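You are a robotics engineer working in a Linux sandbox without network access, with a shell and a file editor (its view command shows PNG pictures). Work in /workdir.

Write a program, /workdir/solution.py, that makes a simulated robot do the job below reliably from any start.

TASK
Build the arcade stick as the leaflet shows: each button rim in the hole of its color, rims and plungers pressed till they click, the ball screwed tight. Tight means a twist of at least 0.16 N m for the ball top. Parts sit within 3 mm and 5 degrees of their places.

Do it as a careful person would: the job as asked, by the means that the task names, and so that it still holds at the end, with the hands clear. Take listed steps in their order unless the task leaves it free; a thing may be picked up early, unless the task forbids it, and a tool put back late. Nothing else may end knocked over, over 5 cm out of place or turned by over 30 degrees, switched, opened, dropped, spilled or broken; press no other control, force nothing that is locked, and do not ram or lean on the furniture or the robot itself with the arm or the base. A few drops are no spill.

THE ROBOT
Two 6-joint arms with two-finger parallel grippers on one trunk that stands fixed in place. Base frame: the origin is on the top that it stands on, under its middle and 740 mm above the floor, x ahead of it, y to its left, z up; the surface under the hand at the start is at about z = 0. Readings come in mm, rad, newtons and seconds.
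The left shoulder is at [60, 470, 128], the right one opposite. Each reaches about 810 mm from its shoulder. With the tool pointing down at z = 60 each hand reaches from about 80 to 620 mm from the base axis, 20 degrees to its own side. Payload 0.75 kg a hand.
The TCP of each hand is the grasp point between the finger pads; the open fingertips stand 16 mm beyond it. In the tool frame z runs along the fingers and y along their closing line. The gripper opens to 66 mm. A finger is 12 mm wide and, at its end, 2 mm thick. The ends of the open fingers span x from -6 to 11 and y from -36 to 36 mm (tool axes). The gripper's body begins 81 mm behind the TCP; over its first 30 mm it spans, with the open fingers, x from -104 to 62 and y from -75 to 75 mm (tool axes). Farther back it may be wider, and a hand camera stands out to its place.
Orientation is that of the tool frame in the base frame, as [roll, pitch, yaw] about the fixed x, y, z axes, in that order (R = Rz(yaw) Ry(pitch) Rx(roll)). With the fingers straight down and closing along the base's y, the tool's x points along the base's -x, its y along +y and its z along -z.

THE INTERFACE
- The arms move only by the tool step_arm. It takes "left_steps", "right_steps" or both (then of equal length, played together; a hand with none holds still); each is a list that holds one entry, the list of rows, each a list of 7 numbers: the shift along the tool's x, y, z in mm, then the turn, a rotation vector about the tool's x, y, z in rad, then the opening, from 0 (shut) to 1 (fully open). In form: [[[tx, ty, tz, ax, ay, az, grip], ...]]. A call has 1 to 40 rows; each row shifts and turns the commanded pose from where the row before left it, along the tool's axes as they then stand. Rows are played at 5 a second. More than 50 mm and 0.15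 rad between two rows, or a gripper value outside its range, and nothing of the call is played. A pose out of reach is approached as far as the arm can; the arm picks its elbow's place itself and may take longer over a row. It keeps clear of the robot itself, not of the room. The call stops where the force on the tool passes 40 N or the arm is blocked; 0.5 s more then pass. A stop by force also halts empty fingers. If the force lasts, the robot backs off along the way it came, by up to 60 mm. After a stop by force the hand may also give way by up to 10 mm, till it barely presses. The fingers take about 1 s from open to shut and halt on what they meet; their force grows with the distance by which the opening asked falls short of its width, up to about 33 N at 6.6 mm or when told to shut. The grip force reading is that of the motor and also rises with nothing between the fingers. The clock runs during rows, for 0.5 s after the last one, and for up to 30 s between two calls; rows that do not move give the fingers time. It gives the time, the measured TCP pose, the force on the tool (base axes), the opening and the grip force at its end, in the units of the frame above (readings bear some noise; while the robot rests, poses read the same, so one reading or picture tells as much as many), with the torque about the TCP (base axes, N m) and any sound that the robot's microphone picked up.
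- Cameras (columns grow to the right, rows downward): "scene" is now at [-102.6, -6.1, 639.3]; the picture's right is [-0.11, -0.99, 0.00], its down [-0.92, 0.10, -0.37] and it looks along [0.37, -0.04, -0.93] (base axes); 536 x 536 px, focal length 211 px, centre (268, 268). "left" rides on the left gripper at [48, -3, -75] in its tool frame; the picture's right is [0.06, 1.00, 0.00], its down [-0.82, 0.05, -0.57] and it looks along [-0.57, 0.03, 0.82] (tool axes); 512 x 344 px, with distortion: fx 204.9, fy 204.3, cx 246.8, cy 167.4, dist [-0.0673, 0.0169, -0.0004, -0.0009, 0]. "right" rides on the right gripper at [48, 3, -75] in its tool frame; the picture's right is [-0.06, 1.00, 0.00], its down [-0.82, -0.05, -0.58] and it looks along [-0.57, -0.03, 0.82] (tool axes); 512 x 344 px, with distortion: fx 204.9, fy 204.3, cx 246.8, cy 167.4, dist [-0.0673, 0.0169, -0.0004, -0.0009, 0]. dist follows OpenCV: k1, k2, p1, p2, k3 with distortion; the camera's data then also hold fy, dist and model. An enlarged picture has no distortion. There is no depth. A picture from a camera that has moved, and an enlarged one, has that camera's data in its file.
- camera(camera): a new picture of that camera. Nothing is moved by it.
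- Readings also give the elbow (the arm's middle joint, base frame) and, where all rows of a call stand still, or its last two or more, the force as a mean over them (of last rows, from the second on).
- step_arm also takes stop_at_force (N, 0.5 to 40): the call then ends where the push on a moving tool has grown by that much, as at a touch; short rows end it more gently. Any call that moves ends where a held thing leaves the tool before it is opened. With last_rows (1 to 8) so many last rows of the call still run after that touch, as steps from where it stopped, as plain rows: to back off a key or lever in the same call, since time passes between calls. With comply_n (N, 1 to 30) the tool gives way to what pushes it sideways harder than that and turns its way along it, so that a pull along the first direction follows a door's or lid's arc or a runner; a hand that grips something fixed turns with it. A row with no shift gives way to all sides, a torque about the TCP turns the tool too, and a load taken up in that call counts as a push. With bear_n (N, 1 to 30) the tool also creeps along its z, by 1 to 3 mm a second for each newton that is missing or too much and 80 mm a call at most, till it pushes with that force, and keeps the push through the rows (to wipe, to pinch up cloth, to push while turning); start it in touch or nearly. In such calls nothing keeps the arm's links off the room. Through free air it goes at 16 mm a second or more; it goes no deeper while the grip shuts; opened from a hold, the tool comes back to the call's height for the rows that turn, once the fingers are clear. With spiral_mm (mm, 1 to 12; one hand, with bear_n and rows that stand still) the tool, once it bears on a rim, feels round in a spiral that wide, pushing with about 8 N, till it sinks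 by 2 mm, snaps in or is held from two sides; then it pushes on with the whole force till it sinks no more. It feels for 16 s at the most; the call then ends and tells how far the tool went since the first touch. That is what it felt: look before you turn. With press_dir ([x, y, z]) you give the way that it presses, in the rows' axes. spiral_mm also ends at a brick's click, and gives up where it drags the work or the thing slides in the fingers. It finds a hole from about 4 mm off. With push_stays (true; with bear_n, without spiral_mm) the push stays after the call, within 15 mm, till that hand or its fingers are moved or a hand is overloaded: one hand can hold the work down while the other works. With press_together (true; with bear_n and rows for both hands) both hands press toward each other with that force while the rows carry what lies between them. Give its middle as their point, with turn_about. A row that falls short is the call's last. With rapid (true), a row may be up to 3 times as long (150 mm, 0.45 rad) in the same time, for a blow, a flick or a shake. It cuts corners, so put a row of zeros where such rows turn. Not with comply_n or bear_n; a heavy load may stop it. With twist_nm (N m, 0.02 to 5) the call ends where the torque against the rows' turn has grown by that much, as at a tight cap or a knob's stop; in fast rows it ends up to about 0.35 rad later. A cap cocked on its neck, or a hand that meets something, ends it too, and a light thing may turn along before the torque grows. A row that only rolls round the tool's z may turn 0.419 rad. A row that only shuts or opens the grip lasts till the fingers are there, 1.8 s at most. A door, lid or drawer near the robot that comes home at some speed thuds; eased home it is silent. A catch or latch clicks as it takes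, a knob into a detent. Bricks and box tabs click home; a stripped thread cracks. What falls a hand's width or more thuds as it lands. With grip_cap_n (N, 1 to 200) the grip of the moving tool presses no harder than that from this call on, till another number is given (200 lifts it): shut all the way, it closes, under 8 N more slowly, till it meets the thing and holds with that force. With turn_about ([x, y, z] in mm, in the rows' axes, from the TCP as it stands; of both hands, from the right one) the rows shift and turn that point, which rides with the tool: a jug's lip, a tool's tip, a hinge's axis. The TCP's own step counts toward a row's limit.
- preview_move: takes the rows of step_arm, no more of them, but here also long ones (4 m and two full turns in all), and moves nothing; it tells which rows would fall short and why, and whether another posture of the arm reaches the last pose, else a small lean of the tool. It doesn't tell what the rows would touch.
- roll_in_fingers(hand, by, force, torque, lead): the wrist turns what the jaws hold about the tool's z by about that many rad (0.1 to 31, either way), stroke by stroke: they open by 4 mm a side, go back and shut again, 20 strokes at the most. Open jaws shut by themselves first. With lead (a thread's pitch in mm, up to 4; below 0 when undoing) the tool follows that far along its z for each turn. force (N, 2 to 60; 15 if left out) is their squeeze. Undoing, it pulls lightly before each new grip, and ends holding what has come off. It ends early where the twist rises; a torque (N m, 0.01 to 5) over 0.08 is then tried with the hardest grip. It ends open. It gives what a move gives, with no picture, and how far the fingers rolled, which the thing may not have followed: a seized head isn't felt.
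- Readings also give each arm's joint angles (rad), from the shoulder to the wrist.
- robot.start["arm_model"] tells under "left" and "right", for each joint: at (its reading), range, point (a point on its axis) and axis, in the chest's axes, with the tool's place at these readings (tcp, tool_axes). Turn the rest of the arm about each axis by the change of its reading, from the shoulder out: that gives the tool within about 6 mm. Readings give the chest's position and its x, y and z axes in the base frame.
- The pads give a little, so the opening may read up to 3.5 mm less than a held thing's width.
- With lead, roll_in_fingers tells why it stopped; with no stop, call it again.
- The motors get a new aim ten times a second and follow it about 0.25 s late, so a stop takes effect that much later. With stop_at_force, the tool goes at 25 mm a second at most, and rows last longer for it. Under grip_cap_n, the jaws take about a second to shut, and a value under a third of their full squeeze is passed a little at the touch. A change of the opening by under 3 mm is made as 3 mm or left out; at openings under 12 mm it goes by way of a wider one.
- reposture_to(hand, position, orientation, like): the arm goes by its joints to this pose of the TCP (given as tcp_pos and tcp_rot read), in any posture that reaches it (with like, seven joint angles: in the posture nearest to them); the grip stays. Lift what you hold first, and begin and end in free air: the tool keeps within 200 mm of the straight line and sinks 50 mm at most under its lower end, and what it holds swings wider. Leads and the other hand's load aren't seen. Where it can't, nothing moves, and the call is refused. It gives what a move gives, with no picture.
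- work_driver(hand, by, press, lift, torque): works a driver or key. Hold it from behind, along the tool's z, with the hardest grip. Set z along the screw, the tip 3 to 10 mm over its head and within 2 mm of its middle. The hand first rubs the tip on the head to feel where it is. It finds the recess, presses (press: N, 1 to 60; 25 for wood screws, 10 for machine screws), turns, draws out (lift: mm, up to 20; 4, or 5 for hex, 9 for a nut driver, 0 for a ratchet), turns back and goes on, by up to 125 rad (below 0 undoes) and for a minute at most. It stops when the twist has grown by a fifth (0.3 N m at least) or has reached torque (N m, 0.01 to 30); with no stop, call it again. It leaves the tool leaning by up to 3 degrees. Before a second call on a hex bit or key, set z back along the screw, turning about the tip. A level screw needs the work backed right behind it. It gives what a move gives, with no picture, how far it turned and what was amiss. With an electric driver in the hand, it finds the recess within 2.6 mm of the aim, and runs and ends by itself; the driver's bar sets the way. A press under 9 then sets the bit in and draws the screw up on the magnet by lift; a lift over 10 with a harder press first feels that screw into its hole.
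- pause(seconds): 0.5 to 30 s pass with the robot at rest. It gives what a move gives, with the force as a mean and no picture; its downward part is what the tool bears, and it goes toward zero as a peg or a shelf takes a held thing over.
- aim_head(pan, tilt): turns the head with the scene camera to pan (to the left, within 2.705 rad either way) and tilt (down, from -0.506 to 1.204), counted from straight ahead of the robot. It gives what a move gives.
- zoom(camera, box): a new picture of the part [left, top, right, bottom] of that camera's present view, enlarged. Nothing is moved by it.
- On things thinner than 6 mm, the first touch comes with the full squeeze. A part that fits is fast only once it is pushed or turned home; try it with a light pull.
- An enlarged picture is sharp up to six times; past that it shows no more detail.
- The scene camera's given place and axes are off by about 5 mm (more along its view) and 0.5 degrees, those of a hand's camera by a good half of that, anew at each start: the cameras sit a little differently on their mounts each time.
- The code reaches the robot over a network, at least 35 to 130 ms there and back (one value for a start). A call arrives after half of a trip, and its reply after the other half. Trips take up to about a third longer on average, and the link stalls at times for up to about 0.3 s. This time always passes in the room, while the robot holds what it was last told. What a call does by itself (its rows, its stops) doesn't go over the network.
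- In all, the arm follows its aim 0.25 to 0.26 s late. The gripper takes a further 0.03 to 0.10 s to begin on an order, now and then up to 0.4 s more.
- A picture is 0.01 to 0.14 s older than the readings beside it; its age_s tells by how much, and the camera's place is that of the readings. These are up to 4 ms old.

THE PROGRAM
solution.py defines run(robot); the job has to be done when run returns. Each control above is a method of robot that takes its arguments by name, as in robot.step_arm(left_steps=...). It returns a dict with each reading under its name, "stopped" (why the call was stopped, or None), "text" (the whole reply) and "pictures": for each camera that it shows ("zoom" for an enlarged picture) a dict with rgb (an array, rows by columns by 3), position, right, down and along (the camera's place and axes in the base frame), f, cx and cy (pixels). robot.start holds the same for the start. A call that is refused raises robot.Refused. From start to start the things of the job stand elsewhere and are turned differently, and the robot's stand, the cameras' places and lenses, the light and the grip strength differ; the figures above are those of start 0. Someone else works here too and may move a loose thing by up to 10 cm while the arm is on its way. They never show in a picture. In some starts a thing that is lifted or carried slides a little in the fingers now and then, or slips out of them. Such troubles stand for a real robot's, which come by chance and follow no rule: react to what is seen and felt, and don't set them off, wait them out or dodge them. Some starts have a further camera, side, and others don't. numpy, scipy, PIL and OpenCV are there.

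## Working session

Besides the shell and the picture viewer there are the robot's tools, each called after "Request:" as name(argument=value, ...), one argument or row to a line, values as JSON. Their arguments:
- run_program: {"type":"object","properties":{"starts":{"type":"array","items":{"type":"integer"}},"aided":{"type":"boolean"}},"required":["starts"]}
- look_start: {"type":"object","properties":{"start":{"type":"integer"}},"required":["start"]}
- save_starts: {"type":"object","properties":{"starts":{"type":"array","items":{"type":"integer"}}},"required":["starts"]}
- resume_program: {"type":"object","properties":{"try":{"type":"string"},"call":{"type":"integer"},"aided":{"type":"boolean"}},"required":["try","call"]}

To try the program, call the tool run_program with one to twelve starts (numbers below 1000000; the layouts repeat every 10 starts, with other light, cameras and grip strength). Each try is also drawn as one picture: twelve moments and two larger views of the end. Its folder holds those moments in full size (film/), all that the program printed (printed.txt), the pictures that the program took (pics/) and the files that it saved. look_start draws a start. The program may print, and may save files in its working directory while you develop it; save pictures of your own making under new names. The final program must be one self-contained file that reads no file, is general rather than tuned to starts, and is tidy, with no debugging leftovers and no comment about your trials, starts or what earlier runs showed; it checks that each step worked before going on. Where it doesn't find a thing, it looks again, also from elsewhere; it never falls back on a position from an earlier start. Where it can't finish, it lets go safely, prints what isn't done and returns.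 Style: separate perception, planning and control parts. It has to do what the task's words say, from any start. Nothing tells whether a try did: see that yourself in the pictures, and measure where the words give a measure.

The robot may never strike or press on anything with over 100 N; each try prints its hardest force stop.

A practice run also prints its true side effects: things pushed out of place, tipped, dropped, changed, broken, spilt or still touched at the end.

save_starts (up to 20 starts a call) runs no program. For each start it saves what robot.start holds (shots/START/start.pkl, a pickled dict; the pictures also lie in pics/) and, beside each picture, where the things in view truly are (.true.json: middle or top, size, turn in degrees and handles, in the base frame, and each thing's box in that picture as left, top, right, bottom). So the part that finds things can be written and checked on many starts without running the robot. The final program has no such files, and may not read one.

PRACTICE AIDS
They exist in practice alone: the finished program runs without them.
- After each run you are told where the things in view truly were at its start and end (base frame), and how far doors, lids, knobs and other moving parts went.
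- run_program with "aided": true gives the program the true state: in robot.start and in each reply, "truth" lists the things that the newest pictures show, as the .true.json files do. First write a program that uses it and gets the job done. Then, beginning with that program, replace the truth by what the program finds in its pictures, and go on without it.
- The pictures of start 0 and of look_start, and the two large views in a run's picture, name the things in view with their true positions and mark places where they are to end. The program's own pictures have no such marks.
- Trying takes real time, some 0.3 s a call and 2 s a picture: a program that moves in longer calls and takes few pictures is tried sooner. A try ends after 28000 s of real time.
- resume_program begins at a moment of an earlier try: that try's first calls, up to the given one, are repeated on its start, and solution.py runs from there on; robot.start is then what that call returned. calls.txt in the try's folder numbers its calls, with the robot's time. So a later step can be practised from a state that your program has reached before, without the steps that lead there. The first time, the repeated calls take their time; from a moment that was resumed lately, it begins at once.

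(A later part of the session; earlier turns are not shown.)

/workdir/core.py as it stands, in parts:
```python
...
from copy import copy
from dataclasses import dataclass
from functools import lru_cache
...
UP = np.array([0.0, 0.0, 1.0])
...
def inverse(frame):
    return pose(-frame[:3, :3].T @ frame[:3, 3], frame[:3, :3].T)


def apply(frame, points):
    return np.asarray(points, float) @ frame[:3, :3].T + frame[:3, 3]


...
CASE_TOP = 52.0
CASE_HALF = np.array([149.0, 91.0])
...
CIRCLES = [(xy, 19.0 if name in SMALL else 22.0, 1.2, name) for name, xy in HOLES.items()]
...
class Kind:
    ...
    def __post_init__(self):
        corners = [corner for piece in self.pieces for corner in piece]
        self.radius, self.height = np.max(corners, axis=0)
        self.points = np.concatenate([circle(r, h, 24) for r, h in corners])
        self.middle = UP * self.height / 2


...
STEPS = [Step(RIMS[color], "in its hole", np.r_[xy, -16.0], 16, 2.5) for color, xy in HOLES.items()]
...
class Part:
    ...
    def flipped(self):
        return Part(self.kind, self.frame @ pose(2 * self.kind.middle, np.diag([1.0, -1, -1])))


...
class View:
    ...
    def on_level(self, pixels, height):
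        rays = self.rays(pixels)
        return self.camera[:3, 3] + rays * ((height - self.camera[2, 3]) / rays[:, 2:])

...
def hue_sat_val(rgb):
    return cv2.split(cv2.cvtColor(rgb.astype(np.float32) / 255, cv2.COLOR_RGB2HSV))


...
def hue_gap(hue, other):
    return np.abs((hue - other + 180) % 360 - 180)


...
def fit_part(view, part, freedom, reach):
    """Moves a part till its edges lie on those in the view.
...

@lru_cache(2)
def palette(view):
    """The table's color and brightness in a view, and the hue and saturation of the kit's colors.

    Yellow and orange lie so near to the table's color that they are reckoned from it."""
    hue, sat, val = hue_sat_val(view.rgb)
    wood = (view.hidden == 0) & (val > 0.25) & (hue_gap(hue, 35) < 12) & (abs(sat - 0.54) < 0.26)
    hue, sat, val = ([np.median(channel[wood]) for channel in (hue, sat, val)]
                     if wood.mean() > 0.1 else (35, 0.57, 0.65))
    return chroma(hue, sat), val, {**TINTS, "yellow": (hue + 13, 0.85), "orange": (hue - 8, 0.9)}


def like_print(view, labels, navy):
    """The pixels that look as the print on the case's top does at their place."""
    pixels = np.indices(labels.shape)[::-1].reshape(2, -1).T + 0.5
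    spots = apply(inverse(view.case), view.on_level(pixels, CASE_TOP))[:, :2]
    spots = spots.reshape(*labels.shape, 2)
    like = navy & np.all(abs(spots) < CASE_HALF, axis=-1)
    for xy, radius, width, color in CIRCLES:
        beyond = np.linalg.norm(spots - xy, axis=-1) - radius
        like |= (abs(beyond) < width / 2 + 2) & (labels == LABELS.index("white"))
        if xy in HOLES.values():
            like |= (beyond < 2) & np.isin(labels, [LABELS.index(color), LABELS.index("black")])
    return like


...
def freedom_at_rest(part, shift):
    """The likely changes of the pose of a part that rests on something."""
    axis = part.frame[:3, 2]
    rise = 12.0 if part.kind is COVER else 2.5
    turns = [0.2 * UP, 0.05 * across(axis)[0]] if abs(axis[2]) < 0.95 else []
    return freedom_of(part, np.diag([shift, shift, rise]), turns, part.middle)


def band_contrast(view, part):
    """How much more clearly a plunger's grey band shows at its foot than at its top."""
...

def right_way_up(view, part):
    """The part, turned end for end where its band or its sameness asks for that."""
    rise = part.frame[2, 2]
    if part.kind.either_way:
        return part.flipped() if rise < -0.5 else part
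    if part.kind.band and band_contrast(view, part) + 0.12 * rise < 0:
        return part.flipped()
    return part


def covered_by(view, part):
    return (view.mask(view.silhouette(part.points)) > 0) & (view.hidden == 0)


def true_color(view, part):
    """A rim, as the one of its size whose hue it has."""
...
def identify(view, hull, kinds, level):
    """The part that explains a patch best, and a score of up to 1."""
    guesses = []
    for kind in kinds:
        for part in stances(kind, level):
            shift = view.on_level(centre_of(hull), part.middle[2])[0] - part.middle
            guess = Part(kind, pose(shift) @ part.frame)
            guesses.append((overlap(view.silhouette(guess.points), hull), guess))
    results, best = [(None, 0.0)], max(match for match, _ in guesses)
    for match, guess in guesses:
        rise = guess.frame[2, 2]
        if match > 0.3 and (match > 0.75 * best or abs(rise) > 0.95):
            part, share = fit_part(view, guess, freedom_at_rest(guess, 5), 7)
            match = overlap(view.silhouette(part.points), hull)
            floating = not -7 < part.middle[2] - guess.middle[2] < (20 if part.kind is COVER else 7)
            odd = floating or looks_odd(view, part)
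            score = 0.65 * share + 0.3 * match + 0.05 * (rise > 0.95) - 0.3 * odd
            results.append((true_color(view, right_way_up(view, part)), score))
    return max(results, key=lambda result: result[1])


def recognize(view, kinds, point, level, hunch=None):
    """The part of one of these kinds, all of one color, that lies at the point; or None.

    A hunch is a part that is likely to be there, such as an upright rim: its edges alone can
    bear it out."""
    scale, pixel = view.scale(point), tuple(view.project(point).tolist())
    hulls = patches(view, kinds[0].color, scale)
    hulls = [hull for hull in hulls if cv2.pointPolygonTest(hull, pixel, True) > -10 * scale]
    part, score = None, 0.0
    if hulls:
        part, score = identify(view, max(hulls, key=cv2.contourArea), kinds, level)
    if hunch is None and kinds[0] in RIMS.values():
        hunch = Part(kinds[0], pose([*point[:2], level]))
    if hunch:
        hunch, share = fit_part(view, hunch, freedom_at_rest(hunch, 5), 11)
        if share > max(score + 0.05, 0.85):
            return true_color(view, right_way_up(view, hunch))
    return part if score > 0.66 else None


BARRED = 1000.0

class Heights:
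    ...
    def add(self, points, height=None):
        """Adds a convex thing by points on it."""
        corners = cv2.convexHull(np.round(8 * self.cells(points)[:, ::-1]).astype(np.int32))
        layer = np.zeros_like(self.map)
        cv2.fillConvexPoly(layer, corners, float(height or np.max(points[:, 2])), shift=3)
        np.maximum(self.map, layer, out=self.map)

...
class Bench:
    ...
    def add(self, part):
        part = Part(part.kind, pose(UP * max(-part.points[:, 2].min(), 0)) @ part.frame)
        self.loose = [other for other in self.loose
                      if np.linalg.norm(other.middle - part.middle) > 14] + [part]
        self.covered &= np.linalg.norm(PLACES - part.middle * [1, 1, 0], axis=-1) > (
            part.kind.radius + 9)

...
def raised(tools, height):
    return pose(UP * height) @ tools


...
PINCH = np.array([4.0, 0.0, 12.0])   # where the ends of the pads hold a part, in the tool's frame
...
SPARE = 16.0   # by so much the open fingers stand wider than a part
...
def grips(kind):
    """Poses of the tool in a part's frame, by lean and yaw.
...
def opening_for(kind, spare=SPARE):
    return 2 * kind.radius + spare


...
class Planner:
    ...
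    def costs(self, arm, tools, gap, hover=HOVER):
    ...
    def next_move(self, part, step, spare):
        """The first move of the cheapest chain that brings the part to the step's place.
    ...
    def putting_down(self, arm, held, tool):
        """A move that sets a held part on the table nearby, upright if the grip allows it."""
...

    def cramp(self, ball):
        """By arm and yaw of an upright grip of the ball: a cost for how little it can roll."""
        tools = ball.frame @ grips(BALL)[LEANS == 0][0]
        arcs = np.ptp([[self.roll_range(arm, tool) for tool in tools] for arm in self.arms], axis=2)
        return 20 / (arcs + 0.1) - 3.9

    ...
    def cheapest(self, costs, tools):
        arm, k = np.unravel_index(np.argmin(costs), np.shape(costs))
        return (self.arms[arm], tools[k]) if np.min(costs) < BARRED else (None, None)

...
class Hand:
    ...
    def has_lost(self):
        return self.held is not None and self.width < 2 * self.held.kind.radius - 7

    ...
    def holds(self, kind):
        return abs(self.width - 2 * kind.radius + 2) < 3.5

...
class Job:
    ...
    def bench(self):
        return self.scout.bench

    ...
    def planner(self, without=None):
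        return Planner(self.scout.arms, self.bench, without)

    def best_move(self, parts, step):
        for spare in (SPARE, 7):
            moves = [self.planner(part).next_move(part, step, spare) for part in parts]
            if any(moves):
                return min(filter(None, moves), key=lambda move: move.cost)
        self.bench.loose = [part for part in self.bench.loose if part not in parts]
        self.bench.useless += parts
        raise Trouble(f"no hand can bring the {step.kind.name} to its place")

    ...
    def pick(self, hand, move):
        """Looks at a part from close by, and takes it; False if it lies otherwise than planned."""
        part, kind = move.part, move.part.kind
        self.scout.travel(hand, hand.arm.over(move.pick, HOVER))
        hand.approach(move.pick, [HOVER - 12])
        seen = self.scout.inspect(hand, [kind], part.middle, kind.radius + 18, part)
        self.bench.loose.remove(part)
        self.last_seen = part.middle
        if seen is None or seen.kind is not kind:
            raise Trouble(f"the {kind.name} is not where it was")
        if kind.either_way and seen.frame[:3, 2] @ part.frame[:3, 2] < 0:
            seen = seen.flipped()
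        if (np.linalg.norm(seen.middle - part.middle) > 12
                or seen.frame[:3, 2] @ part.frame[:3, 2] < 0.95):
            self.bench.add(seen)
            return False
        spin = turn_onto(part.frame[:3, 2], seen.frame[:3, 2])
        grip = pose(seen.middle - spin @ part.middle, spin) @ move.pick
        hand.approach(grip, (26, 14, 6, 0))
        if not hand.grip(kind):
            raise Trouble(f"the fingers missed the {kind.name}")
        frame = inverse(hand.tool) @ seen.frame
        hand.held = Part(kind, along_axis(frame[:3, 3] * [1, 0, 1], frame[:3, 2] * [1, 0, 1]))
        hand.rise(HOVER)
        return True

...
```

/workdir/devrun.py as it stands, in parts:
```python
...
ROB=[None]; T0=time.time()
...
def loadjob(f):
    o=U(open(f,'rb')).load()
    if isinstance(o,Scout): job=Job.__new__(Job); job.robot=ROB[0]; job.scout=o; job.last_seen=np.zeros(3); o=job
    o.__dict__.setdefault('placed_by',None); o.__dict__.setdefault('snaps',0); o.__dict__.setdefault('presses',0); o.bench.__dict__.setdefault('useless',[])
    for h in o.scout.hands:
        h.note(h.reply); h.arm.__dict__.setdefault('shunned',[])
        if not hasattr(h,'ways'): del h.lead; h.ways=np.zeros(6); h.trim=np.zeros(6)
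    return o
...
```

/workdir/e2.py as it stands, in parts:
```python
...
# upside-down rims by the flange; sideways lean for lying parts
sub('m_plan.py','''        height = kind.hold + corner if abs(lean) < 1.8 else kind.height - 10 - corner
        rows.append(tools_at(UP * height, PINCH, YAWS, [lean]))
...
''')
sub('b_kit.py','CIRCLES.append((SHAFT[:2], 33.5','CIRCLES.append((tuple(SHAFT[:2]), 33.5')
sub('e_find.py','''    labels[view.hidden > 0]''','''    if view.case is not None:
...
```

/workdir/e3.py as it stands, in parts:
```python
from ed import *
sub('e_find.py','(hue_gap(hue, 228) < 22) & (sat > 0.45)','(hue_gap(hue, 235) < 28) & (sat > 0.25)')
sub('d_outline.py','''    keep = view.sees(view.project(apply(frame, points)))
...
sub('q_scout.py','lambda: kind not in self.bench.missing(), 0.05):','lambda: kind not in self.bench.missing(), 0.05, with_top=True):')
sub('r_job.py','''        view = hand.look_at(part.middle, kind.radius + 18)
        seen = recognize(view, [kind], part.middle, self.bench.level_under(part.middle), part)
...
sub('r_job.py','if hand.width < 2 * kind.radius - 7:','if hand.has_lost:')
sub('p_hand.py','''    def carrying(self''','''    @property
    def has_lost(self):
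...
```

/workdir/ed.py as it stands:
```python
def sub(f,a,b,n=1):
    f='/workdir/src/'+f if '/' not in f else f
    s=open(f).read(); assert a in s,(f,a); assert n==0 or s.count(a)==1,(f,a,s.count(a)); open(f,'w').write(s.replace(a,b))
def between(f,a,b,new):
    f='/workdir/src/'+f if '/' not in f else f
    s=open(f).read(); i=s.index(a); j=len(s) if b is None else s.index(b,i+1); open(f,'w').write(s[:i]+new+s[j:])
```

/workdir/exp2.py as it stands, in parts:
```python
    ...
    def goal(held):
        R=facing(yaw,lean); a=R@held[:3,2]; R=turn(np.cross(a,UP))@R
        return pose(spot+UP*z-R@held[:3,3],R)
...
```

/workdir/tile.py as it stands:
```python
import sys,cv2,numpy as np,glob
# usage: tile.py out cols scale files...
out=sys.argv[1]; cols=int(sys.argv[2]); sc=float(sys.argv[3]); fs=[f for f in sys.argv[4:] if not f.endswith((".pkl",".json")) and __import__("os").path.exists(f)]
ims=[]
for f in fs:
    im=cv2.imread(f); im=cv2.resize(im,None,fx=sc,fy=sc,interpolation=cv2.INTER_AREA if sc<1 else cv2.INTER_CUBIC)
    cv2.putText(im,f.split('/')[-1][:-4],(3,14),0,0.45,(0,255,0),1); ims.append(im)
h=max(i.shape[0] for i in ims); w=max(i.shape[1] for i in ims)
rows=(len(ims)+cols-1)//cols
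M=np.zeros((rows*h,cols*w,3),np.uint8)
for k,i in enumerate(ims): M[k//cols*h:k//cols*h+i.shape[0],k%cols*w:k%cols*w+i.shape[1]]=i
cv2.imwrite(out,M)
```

```bash
cd /workdir && awk '/DONE black plunger in the teal/,/STUCK/' runs/040_start115/out.txt | grep "^==\|identify\|recognize" | cut -c1-200 | head -20; echo; awk '/DROP \[461\]/,/STUCK/' runs/040_start113/out.txt | grep "^==\|identify yellow\|recognize fit yellow" | cut -c1-200 | head; awk '/DROP \[490\]/,/STUCK/' runs/040_start114/out.txt | grep "^==\|identify yellow\|recognize fit yellow" | cut -c1-200 | head -4
```

```text
== [890] t=1156/1097 black plunger in the pink rim from [ 328.6 -222.2   14.6] [ 0.  0. -1.] arm 1 via [ 470.  -429.     8.8] [0. 1. 0.] cost 49.1 pick z [0.16, 0.59, -0.79] place z [0.0, 0.79, -0.61]
  [894] identify black -> black plunger 0.92 [ 329.4 -222.2   14.2] [0. 0. 1.]
  [894] recognize fit black plunger 0.94 moved [ 0.8 -0.  -0.3  0.   0.   0. ] mid [ 329.4 -222.3   14.3]
== [897] t=1165/1104 black plunger in the pink rim from [ 329.4 -222.2   14.2] [0. 0. 1.] arm 1 final cost 0.3 pick z [-0.13, 0.0, -0.99] place z [0.0, 0.13, -0.99]
  [901] identify black -> black plunger 0.89 [ 328.8 -222.4   14.8] [ 0.  0. -1.]
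  [901] recognize fit black plunger 0.93 moved [-0.6 -0.1  0.8  0.   0.   0. ] mid [ 328.8 -222.4   14.9]
== [904] t=1181/1125 black plunger in the pink rim from [ 328.8 -222.4   14.8] [ 0.  0. -1.] arm 1 via [ 470.  -429.     8.8] [0. 1. 0.] cost 49.1 pick z [0.16, 0.59, -0.79] place z [0.0, 0.79, -0.61]
  [908] identify black -> black plunger 0.91 [ 329.3 -222.5   13.7] [0. 0. 1.]
  [908] recognize fit black plunger 0.94 moved [ 0.5 -0.2 -0.8  0.   0.   0. ] mid [ 329.3 -222.5   14. ]
== [911] t=1191/1134 black plunger in the pink rim from [ 329.3 -222.5   13.7] [0. 0. 1.] arm 1 final cost 0.3 pick z [-0.13, 0.0, -0.99] place z [0.0, 0.13, -0.99]
  [915] identify black -> black plunger 0.9 [ 328.9 -222.2   14.9] [ 0.  0. -1.]
  [915] recognize fit black plunger 0.93 moved [-0.4  0.3  1.4  0.   0.   0. ] mid [ 328.8 -222.2   15.1]
== [918] t=1208/1153 black plunger in the pink rim from [ 328.9 -222.2   14.9] [ 0.  0. -1.] arm 1 via [ 470.  -429.     8.8] [0. 1. 0.] cost 48.1 pick z [0.16, 0.59, -0.79] place z [0.0, 0.79, -0.61]
  [922] identify black -> black plunger 0.93 [ 329.5 -222.4   14. ] [0. 0. 1.]
  [922] recognize fit black plunger 0.96 moved [ 0.6 -0.2 -0.6  0.   0.   0. ] mid [ 329.5 -222.4   14.3]
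== [925] t=1217/1160 black plunger in the pink rim from [ 329.5 -222.4   14. ] [0. 0. 1.] arm 1 final cost 0.3 pick z [-0.13, 0.0, -0.99] place z [0.0, 0.13, -0.99]
  [929] identify black -> black plunger 0.89 [ 328.9 -222.3   14.9] [ 0.  0. -1.]
  [929] recognize fit black plunger 0.93 moved [-0.7  0.1  1.1  0.   0.   0. ] mid [ 328.9 -222.3   15.1]
== [932] t=1232/1177 black plunger in the pink rim from [ 328.9 -222.3   14.9] [ 0.  0. -1.] arm 1 via [ 470.  -429.     8.8] [0. 1. 0.] cost 48.1 pick z [0.16, 0.59, -0.79] place z [0.0, 0.79, -0.61]
  [936] identify black -> black plunger 0.93 [ 329.5 -222.4   13.9] [0. 0. 1.]

  [474] recognize fit yellow rim 0.96 moved [-10.2   4.7  -0.1   0.    0.    0. ] mid [208.2  27.4  63.9]
  [483] identify yellow -> yellow rim 0.53 [208.4  27.6  59.4] [ 0.  0. -1.]
  [483] recognize fit yellow rim 0.24 moved [-0.4  3.6  1.4  0.   0.   0. ] mid [230.9   9.2  65.4]
  [492] identify yellow -> yellow rim 0.52 [225.6  12.2  65.7] [1.  0.1 0.2]
  [492] recognize fit yellow rim 0.31 moved [-2.4  3.8  4.1  0.   0.   0. ] mid [230.7   7.6  68.1]
  [525] identify yellow -> None 0.0 None None
  [525] recognize fit yellow rim 0.24 moved [ 2.2  0.9 -0.2  0.   0.   0. ] mid [235.2   3.5  63.8]
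  [536] recognize fit yellow rim 0.23 moved [ 2.8 -3.  -1.9  0.   0.   0. ] mid [51.8 35.7 10.1]
  [581] recognize fit yellow rim 0.26 moved [-6.4  3.5  0.3  0.   0.   0. ] mid [227.6 529.2  12.3]
  [582] identify yellow -> None 0.0 None None
  [500] identify yellow -> yellow rim 0.33 [326.3  22.4  69.5] [0.9 0.  0.3]
  [500] recognize fit yellow rim 0.17 moved [-3.  12.1 -4.4  0.   0.   0. ] mid [321.4   9.5  59.6]
  [501] identify yellow -> yellow rim 0.39 [326.4  33.4  68.6] [ 0.9 -0.   0.4]
  [501] recognize fit yellow rim 0.18 moved [ 3.3  0.3 -0.8  0.   0.   0. ] mid [327.7  44.1  63.2]
```

```bash
cd /workdir && R=runs/040_start; sed -n '/DROP \[461\]/,/\[484\]/p' ${R}113/out.txt | grep -v creep | cut -c1-160 | head; python3 tile.py a.png 3 1.0 ${R}115/v/v0894_id* ${R}115/v/v0901_id* ${R}113/v/v0474_rec* ${R}113/v/v0483_id* $(ls ${R}114/v/v05*_id_yellow.jpg | sed -n 3,4p); grep "identify yellow\|fit yellow" ${R}114/out.txt | sed -n 8,16p
```

```text
DROP [461] yellow rim at [207.2  28.4 106.3] over case
yellow rim in its hole: dropped
SAVED trouble at call 463
   [465] rise 22.95486513506833 [213.4  28.4 155.7]
 [469] t=645/580 move left [349.2 467.8 200. ] off [-0.   0.7 -0.2  0.1  0.3  0.3]
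 [471] t=652/585 move right [237.3   0.  182.4] off [-0.4 -0.2 -2.2 -0.1  0.1  0.1]
  [474] recognize fit yellow rim 0.96 moved [-10.2   4.7  -0.1   0.    0.    0. ] mid [208.2  27.4  63.9]
 [476] t=656/590 move right [241.   -9.  182.4] off [ 0.3 -1.2  0.4  0.2 -0.1 -0.2]
 [480] t=666/597 move right [192.7   0.  182.4] off [-0.4  1.  -2.5 -0.1 -0.1  0.2]
  [483] identify yellow -> yellow rim 0.53 [208.4  27.6  59.4] [ 0.  0. -1.]
  [501] identify yellow -> yellow rim 0.39 [326.4  33.4  68.6] [ 0.9 -0.   0.4]
  [501] recognize fit yellow rim 0.18 moved [ 3.3  0.3 -0.8  0.   0.   0. ] mid [327.7  44.1  63.2]
  [502] identify yellow -> yellow rim 0.8 [249.7 118.1  17.1] [ 0.8 -0.5  0.2]
  [502] recognize fit yellow rim 0.23 moved [4.1 2.7 1.3 0.  0.  0. ] mid [253.4 116.   13.3]
  [509] identify yellow -> yellow rim 0.4 [326.3  21.7  69. ] [ 0.9 -0.   0.4]
  [509] recognize fit yellow rim 0.18 moved [-2.2 11.5 -5.4  0.   0.   0. ] mid [322.4   8.5  58.6]
  [510] identify yellow -> yellow rim 0.32 [322.4  37.1  73.4] [ 0.9 -0.   0.3]
  [510] recognize fit yellow rim 0.16 moved [ 3.   1.6 -0.   0.   0.   0. ] mid [327.5  44.5  64. ]
  [519] identify yellow -> yellow rim 0.27 [312.6   0.   68. ] [ 0.3 -0.9  0.3]
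```

View /workdir/a.png

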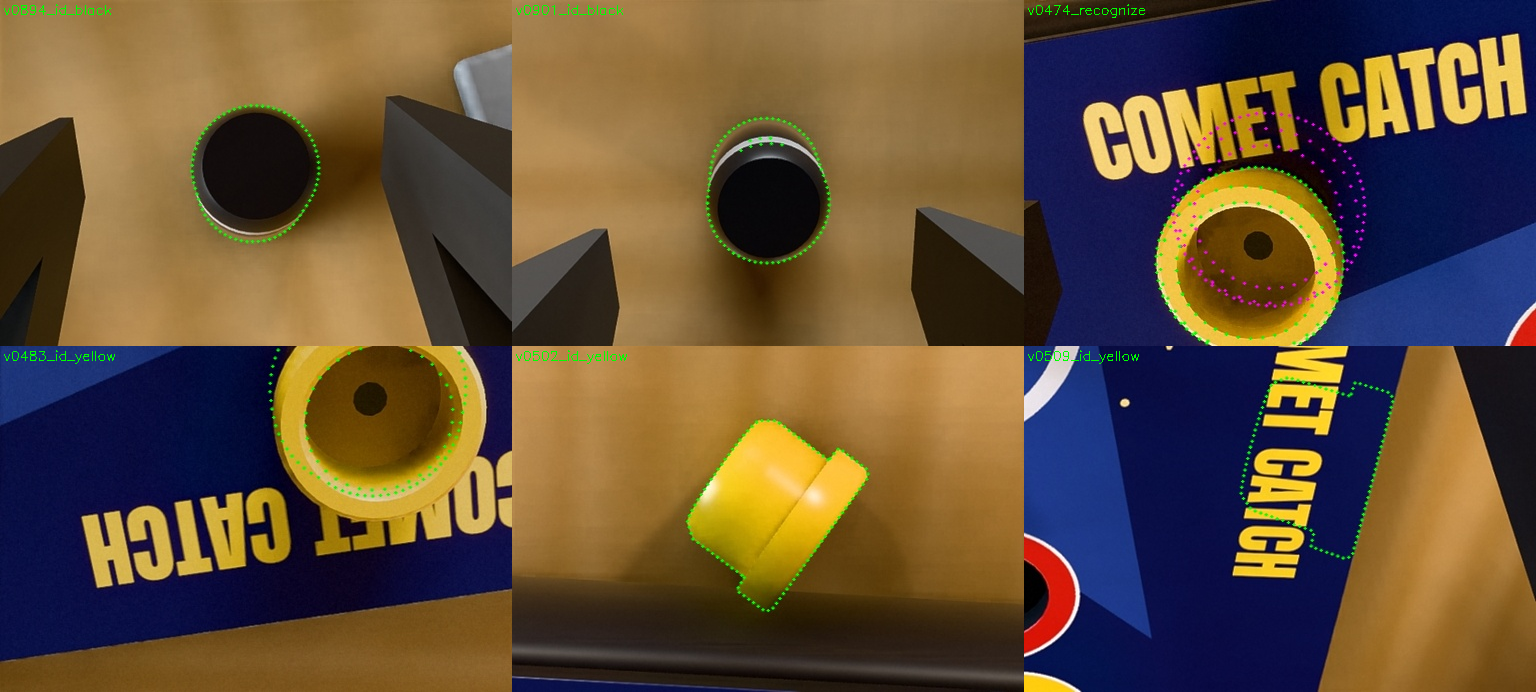

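```bash
cd /workdir && cat > e4.py <<'E'
from ed import *
between('e_find.py','def right_way_up','def covered_by','''def right_way_up(view, part, likely):
    """The part, turned end for end where its band asks for that, or else the likely axis."""
    agreement = part.frame[:3, 2] @ likely
    if part.kind.either_way:
        return part.flipped() if agreement < -0.5 else part
    if part.kind.band and band_contrast(view, part) + 0.12 * agreement < 0:
        return part.flipped()
    return part


''')
sub('e_find.py','results.append((true_color(view, right_way_up(view, part)), score))','results.append((part, score))')
sub('e_find.py','''    if hunch:
        hunch, share = fit_part(view, hunch, freedom_at_rest(hunch, 5), 11)
        if share > max(score + 0.05, 0.85):
            return true_color(view, right_way_up(view, hunch))
    return part if score > 0.66 else None
''','''    if hunch:
        fitted, share = fit_part(view, hunch, freedom_at_rest(hunch, 5), 11)
        if share > max(score + 0.05, 0.85):
            part, score = fitted, share
    if score < 0.66:
        return None
    return true_color(view, right_way_up(view, part, hunch.frame[:3, 2] if hunch else UP))
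''')
sub('r_job.py','''        if kind.either_way and seen.frame[:3, 2] @ part.frame[:3, 2] < 0:
            seen = seen.flipped()
''','')
between('e_find.py','@lru_cache(2)\ndef palette','    hue, sat, val = ([np','''@lru_cache(2)
def on_top(view):
    """Where each pixel meets the level of the case's top, in its frame, and which lie on it."""
    pixels = np.indices(view.hidden.shape)[::-1].reshape(2, -1).T + 0.5
    spots = apply(inverse(view.case), view.on_level(pixels, CASE_TOP))[:, :2]
    spots = spots.reshape(*view.hidden.shape, 2)
    return spots, np.all(abs(spots) < CASE_HALF, axis=-1)


@lru_cache(2)
def palette(view):
    """The table's color and brightness in a view, and the hue and saturation of the kit's colors.

    Yellow and orange lie so near to the table's color that they are reckoned from it."""
    hue, sat, val = hue_sat_val(view.rgb)
    wood = (view.hidden == 0) & (val > 0.25) & (hue_gap(hue, 35) < 12) & (abs(sat - 0.54) < 0.26)
    if view.case is not None:
        wood &= ~on_top(view)[1]
''')
between('e_find.py','    pixels = np.indices(labels.shape)','    for xy, radius, width, color in CIRCLES','''    spots, top = on_top(view)
    like = navy & top
''')
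# tight spots
sub('b_kit.py','''        self.points = np''','''        self.waist = min(max(piece)[0] for piece in self.pieces)
        self.points = np''')
sub('p_hand.py','self.width < 2 * self.held.kind.radius - 7','self.width < 2 * self.held.kind.waist - 7')
sub('p_hand.py','return abs(self.width - 2 * kind.radius + 2) < 3.5','return 2 * kind.waist - 5.5 < self.width < 2 * kind.radius + 1.5')
sub('a_head.py','import dataclass','import dataclass, replace')
sub('m_plan.py','''    def cramp(self''','''    def clearing_move(self, part, spare):
        """A move that only gets a part out of a tight spot, gripped anywhere along its length."""
        kind, gap = part.kind, opening_for(part.kind, spare)
        tools = part.frame @ np.array([raised(grips(kind), -lower)
                                       for lower in np.arange(0, kind.hold + 2, 3)])
        tools = tools.reshape(-1, 4, 4)
        arm, pick = self.cheapest([self.costs(arm, tools, gap) for arm in self.arms], tools)
        move = arm and self.putting_down(arm, Part(kind, inverse(pick) @ part.frame), pick)
        return move and replace(move, part=part, spare=spare)

    def cramp(self''')
between('r_job.py','    def best_move','        self.bench.loose = [part','''    def best_move(self, parts, step):
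        for clearing, spare in ((False, SPARE), (False, 7), (True, 10), (True, 4)):
            moves = [self.planner(part).clearing_move(part, spare) if clearing
                     else self.planner(part).next_move(part, step, spare) for part in parts]
            if any(moves):
                return min(filter(None, moves), key=lambda move: move.cost)
''')
E
python3 e4.py && ./build.sh && awk 'length>100' core.py; cat > t_clear.py <<'E'
from devrun import *
import glob,re
class Fake: start=None; Refused=Exception
ROB[0]=Fake()
for d,n in (('040_start114',504),('039_start118',790),('039_start114',6565),('039_start118',4556),('039_start113',5180)):
    f=min(glob.glob(f'runs/{d}/st/*.pkl'),key=lambda f:abs(int(f.split('/')[-1][:-4])-n))
    job=loadjob(f); b=job.bench
    parts,b.useless=b.useless,[]
    for p in parts: b.add(p)
    p=b.loose[-1]; st=[s for s in STEPS if s.kind is p.kind][0]; t=time.time()
    try:
        m=job.best_move([p],st); print(f,p.kind.name,p.middle,'final',m.final,'spare',m.spare,round(m.cost,1),m.pick[:3,2].round(2).tolist(),m.pick[2,1].round(2),apply(inverse(p.frame)@m.pick,PINCH),m.goal.middle,round(time.time()-t,1))
    except Trouble as e: print(f,p.kind.name,e)
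E
python3 t_clear.py; cat t_rec2.py | head -30
```

```text
runs/040_start114/st/502.pkl yellow rim [249.7 118.1  17.1] final False spare 10 14.2 [0.63, -0.39, -0.67] 0.0 [-0.  0. -1.] [202.  160.   17.5] 1.2
runs/039_start118/st/786.pkl purple rim [353.1 161.2  17.5] final False spare 10 9.5 [-0.13, -0.32, -0.94] 0.25 [-0.  0.  4.] [318.5 208.5  17.5] 1.2
runs/039_start114/st/6562.pkl sleeve [ 437.9 -236.5    7.5] final False spare 16.0 36.4 [0.26, 0.04, -0.97] -0.26 [ 0.  0. 18.] [ 270.  -294.     7.5] 8.2
runs/039_start118/st/4553.pkl dust cover [ 423.6 -191.6    1.8] final True spare 16.0 10.0 [0.0, 0.0, -1.0] 0.0 [-0.  -0.   2.8] [328.7 -98.5  56.8] 0.1
runs/039_start113/st/5176.pkl dust cover [ 336.  -405.9    1.8] final True spare 16.0 10.8 [0.11, 0.07, -0.99] 0.0 [-0.  -0.   3.4] [143.8  33.5  56.8] 0.1
# compare old result with the new one on all identify views
import sys,glob,re
from devrun import *
class Fake: start=None; Refused=Exception
ROB[0]=Fake()
import core
from multiprocessing import Pool
def job(d):
    out=[]
    L=open(d+'/out.txt').read()
    old={int(m.group(1)):float(m.group(2)) for m in re.finditer(r'\[(\d+)\] identify \w+ -> [a-zA-Z ]+ (-?[\d.]+)',L)}
    for f in sorted(glob.glob(d+f'/v/*_id_*.pkl')):
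        col=f[:-4].split('_')[-1]
        if col=='black': continue
        v,p,g=loadview(f); n=int(f.split('/')[-1][1:5])
        if p is None: continue
        kinds=[k for k in KINDS if k.color==col]
        res=[]
        idf=core.identify
        def spy(*a): r=idf(*a); res.append(r); return r
        core.identify=spy
        q=core.recognize(v,kinds,p.middle,0.0); core.identify=idf
        r=res[0] if res else (None,0)
        same=(q is not None and q.kind is p.kind and np.linalg.norm(q.middle-p.middle)<3 and abs(q.frame[:3,2]@p.frame[:3,2])>0.97 and (q.kind.either_way or q.frame[:3,2]@p.frame[:3,2]>0)) if old[n]>0.66 else q is None
        out.append((same,f"{d[-3:]} {n} old {p.kind.name} {old[n]} {p.middle} {p.frame[:3,2]} new {r[0] and r[0].kind.name} {r[1]:.2f} {r[0] and r[0].middle} {r[0] and r[0].frame[:3,2]}"))
    return out
if __name__=='__main__':
    o=sum(Pool(2).map(job,sorted(glob.glob(f'runs/{sys.argv[1]}*'))),[])
    print(len(o)); print('\n'.join(l for s,l in o if not s))
```

```bash
cd /workdir && ls && wc -l src/* core.py && cat build.sh && cat full.py && cat devrun.py | head -80
```

```text
__pycache__
a.png
b.png
build.sh
c.png
cal.pkl
core.py
dev.py
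devrun.py
droptest.py
dsum.sh
e1.py
e2.py
e3.py
e4.py
ed.py
exp1.py
exp2.py
fit1.pkl
fit1.py
full.py
m0.png
m1.png
mk.py
montage.py
offl.py
old
pics
plot.py
runs
seq.py
shots
solution.py
src
start0
summ.py
t_arm.py
t_ball.py
t_ball2.py
t_black.py
t_cal.py
t_cal2.py
t_cal3.py
t_case.py
t_case2.py
t_cast.py
t_clear.py
t_col.py
t_fing.py
t_fing2.py
t_fric.py
t_fric2.py
t_fric3.py
t_hollow.py
t_id.py
t_id2.py
t_id3.py
t_id4.py
t_ins.py
t_ins2.py
t_j.py
t_k.py
t_k2.py
t_k3.py
t_lab.py
t_leaf.py
t_leaf2.py
t_multi.py
t_paint.py
t_paint2.py
t_plan.py
t_r2.py
t_r3.py
t_r4.py
t_rec.py
t_rec2.py
t_ring.py
t_route.py
t_self.py
t_self2.py
t_self3.py
t_self4.py
t_shape.py
t_slide.py
t_sp.py
t_str.py
t_sv.py
t_sv2.py
t_top.py
t_tri.py
t_tri2.py
t_v.py
t_wb.py
t_wb2.py
t_wb3.py
tile.py
tri.pkl
truth.py
zz.py
zz2.py
    78 src/a_head.py
   119 src/b_kit.py
   232 src/c_view.py
   141 src/d_outline.py
   219 src/e_find.py
   202 src/f_bench.py
   154 src/k_arm.py
    82 src/l_room.py
   222 src/m_plan.py
   225 src/p_hand.py
   190 src/q_scout.py
   336 src/r_job.py
    11 src/z_run.py
  2211 core.py
  4422 total
#!/bin/bash
cd /workdir; cat src/[a-z]_*.py > core.py
import sys; sys.path.insert(0,'/workdir')
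import devrun
def run(robot): devrun.full(robot)
"""Dev harness: logging, drawing and state saving around core.py"""
import sys, os, pickle, time, traceback
import core
from core import *
from dev import extra
np.set_printoptions(suppress=True,precision=1,linewidth=170)
DEG=np.array([1,1,1,57.3,57.3,57.3])
PREV=1
class R:
    def __init__(s,robot,n=0): s.r=robot; s.n=n; s.start=robot.start; s.Refused=robot.Refused; s.t=0
    def __getattr__(s,name):
        fn=getattr(s.r,name)
        def g(**kw):
            try: r=fn(**kw)
            except s.Refused as e: print('REFUSED',name,e); raise
            if name=='preview_move':
                s.n+=PREV
                if 'fall short' in r['text']: print(f'  [{s.n}] PREVIEW',r['text'][:140])
                return r
            s.n+=1; s.t=r.get('time',s.t); x=extra(r) if name!='zoom' else ('heard' in r['text'] and r['text'][-80:])
            if x and name!='reposture_to' or r.get('stopped'): print(f'  [{s.n}] {name}:',r.get('stopped') or '',x)
            return r
        return g
ROB=[None]; T0=time.time()
def wrapf(obj,name,after):
    fn=getattr(obj,name)
    def g(*a,**k):
        r=fn(*a,**k); after(r,*a,**k); return r
    setattr(obj,name,g)
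def draw(view,part,tag,guess=None):
    im=np.ascontiguousarray(view.rgb.astype(np.uint8)[:,:,::-1])
    for p,c in ((guess,(255,0,255)),(part,(0,255,0))):
        if p is not None:
            for u in view.project(apply(p.frame,outline(view,p.kind,p.frame)[0])): cv2.circle(im,(int(u[0]*4-2),int(u[1]*4-2)),4,c,-1,cv2.LINE_AA,2)
    n=f'v{ROB[0].n:04d}_{tag}'.replace(' ','_'); os.makedirs('v',exist_ok=True); cv2.imwrite(f'v/{n}.jpg',im)
    d=dict(view.__dict__); d['steps']={}; d['rgb']=view.rgb.astype(np.uint8)
    pickle.dump((d,[(p.kind.name,p.frame) if p is not None else None for p in (part,guess)]),open(f'v/{n}.pkl','wb'))
def hook():
    def idf(r,view,hull,kinds,level):
        p,sc=r; print(f'  [{ROB[0].n}] identify',kinds[0].color,'->',p and p.kind.name,round(sc,2),p and p.middle,p and p.frame[:3,2]); draw(view,p,'id_'+kinds[0].color)
    wrapf(core,'identify',idf)
    def cal(r,s,case,sight):
        if len(sight)>=7: e=s.errors; print('  cal',np.round(r,2).tolist(),np.degrees(e[:6]),e[6:9],e[12:15],np.degrees(e[15:]).round(2).tolist())
    wrapf(Arm,'calibrate',cal)
    fp=core.fit_part
    def fit_part(view,part,freedom,reach):
        r=fp(view,part,freedom,reach); who=sys._getframe(1).f_code.co_name
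        if who not in ('identify',):
            T=view.camera; print(f'  [{ROB[0].n}] {who} fit',part.kind.name,round(r[1],2),'moved',difference(r[0].frame,part.frame)*DEG,'mid',r[0].middle); draw(view,r[0],who,part)
        return r
    core.fit_part=fit_part
    def fc(r,view,guess,*a,**k):
        if a[0][0]<10: print(f'  [{ROB[0].n}] case',r[1],'of',count_in_sight(view,r[0]),'moved',difference(r[0],guess)*DEG)
    wrapf(core,'fit_case',fc)
    def ch(m,s,step): print(f'== [{ROB[0].n}] t={ROB[0].t:.0f}/{time.time()-T0:.0f}',step,'from',m.part.middle,m.part.frame[:3,2],'arm',s.scout.arms.index(m.arm),'final' if m.final else f'via {m.goal.middle} {m.goal.frame[:3,2]}','cost',round(m.cost,1),'pick z',m.pick[:3,2].round(2).tolist(),'place z',m.place[:3,2].round(2).tolist())
    wrapf(Job,'choose',ch)
    wrapf(Job,'see_placed',lambda r,s,h,st:print(f'  [{ROB[0].n}] PLACED',st,r[1] and round(r[1],1)))
    wrapf(Hand,'roll',lambda r,h,by,*a,**k:print(f'   [{ROB[0].n}] roll',round(by,2),r,round(h.wrist,2),'twist',round(h.twist,2),h.tool[:3,3]))
    wrapf(Job,'do',lambda r,s,st:save(s,str(st)))
    wrapf(Scout,'survey',lambda r,s:(save(s,'survey'),bmap(s.bench),print('MISSING',[k.name for k in s.bench.missing()])))
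    wrapf(Job,'see_held',lambda r,s,h:print('   held',h.held.frame[:3,3],(h.held.frame[:3,2]*57.3),'w',h.width))
    wrapf(Hand,'set_gap',lambda r,h,g,**k:print(f'   [{ROB[0].n}] gap',round(g,1),'->',h.width,h.tool[:3,3]))
    wrapf(Hand,'sink',lambda r,h,g,give,**k:print(f'   [{ROB[0].n}] sink rest',round(r,1)))
    fh=Job.free_hands
    def free_hands(s): save(s,'trouble'); fh(s)
    Job.free_hands=free_hands
    pu=Hand.push
    def push(h,stride):
        pl0=h.play; r0=h.reading
        def play(a,**k):
            r=pl0(a,**k); print(f'   [{ROB[0].n}] push',difference(h.reading,r0)*DEG,'F',h.force); return r
        h.play=play
        try: pu(h,stride)
        finally: del h.play
    Hand.push=push
    LOG=open('plays.pkl','wb')
    def pl(r,h,aims,**k): pickle.dump((ROB[0].n,h.side,h.command,h.reading,h.adrift,h.force,np.array(h.reply[h.side+'_joint angles']),len(aims),h.held is not None),LOG); LOG.flush()
    wrapf(Hand,'play',pl)
    wrapf(Hand,'rise',lambda r,h,z:print(f'   [{ROB[0].n}] rise',z,h.tool[:3,3]))
    wrapf(Scout,'move',lambda r,s,h,g:print(f' [{ROB[0].n}] t={ROB[0].t:.0f}/{time.time()-T0:.0f} move',h.side,g[:3,3],'off',difference(h.tool,g)*DEG))
```

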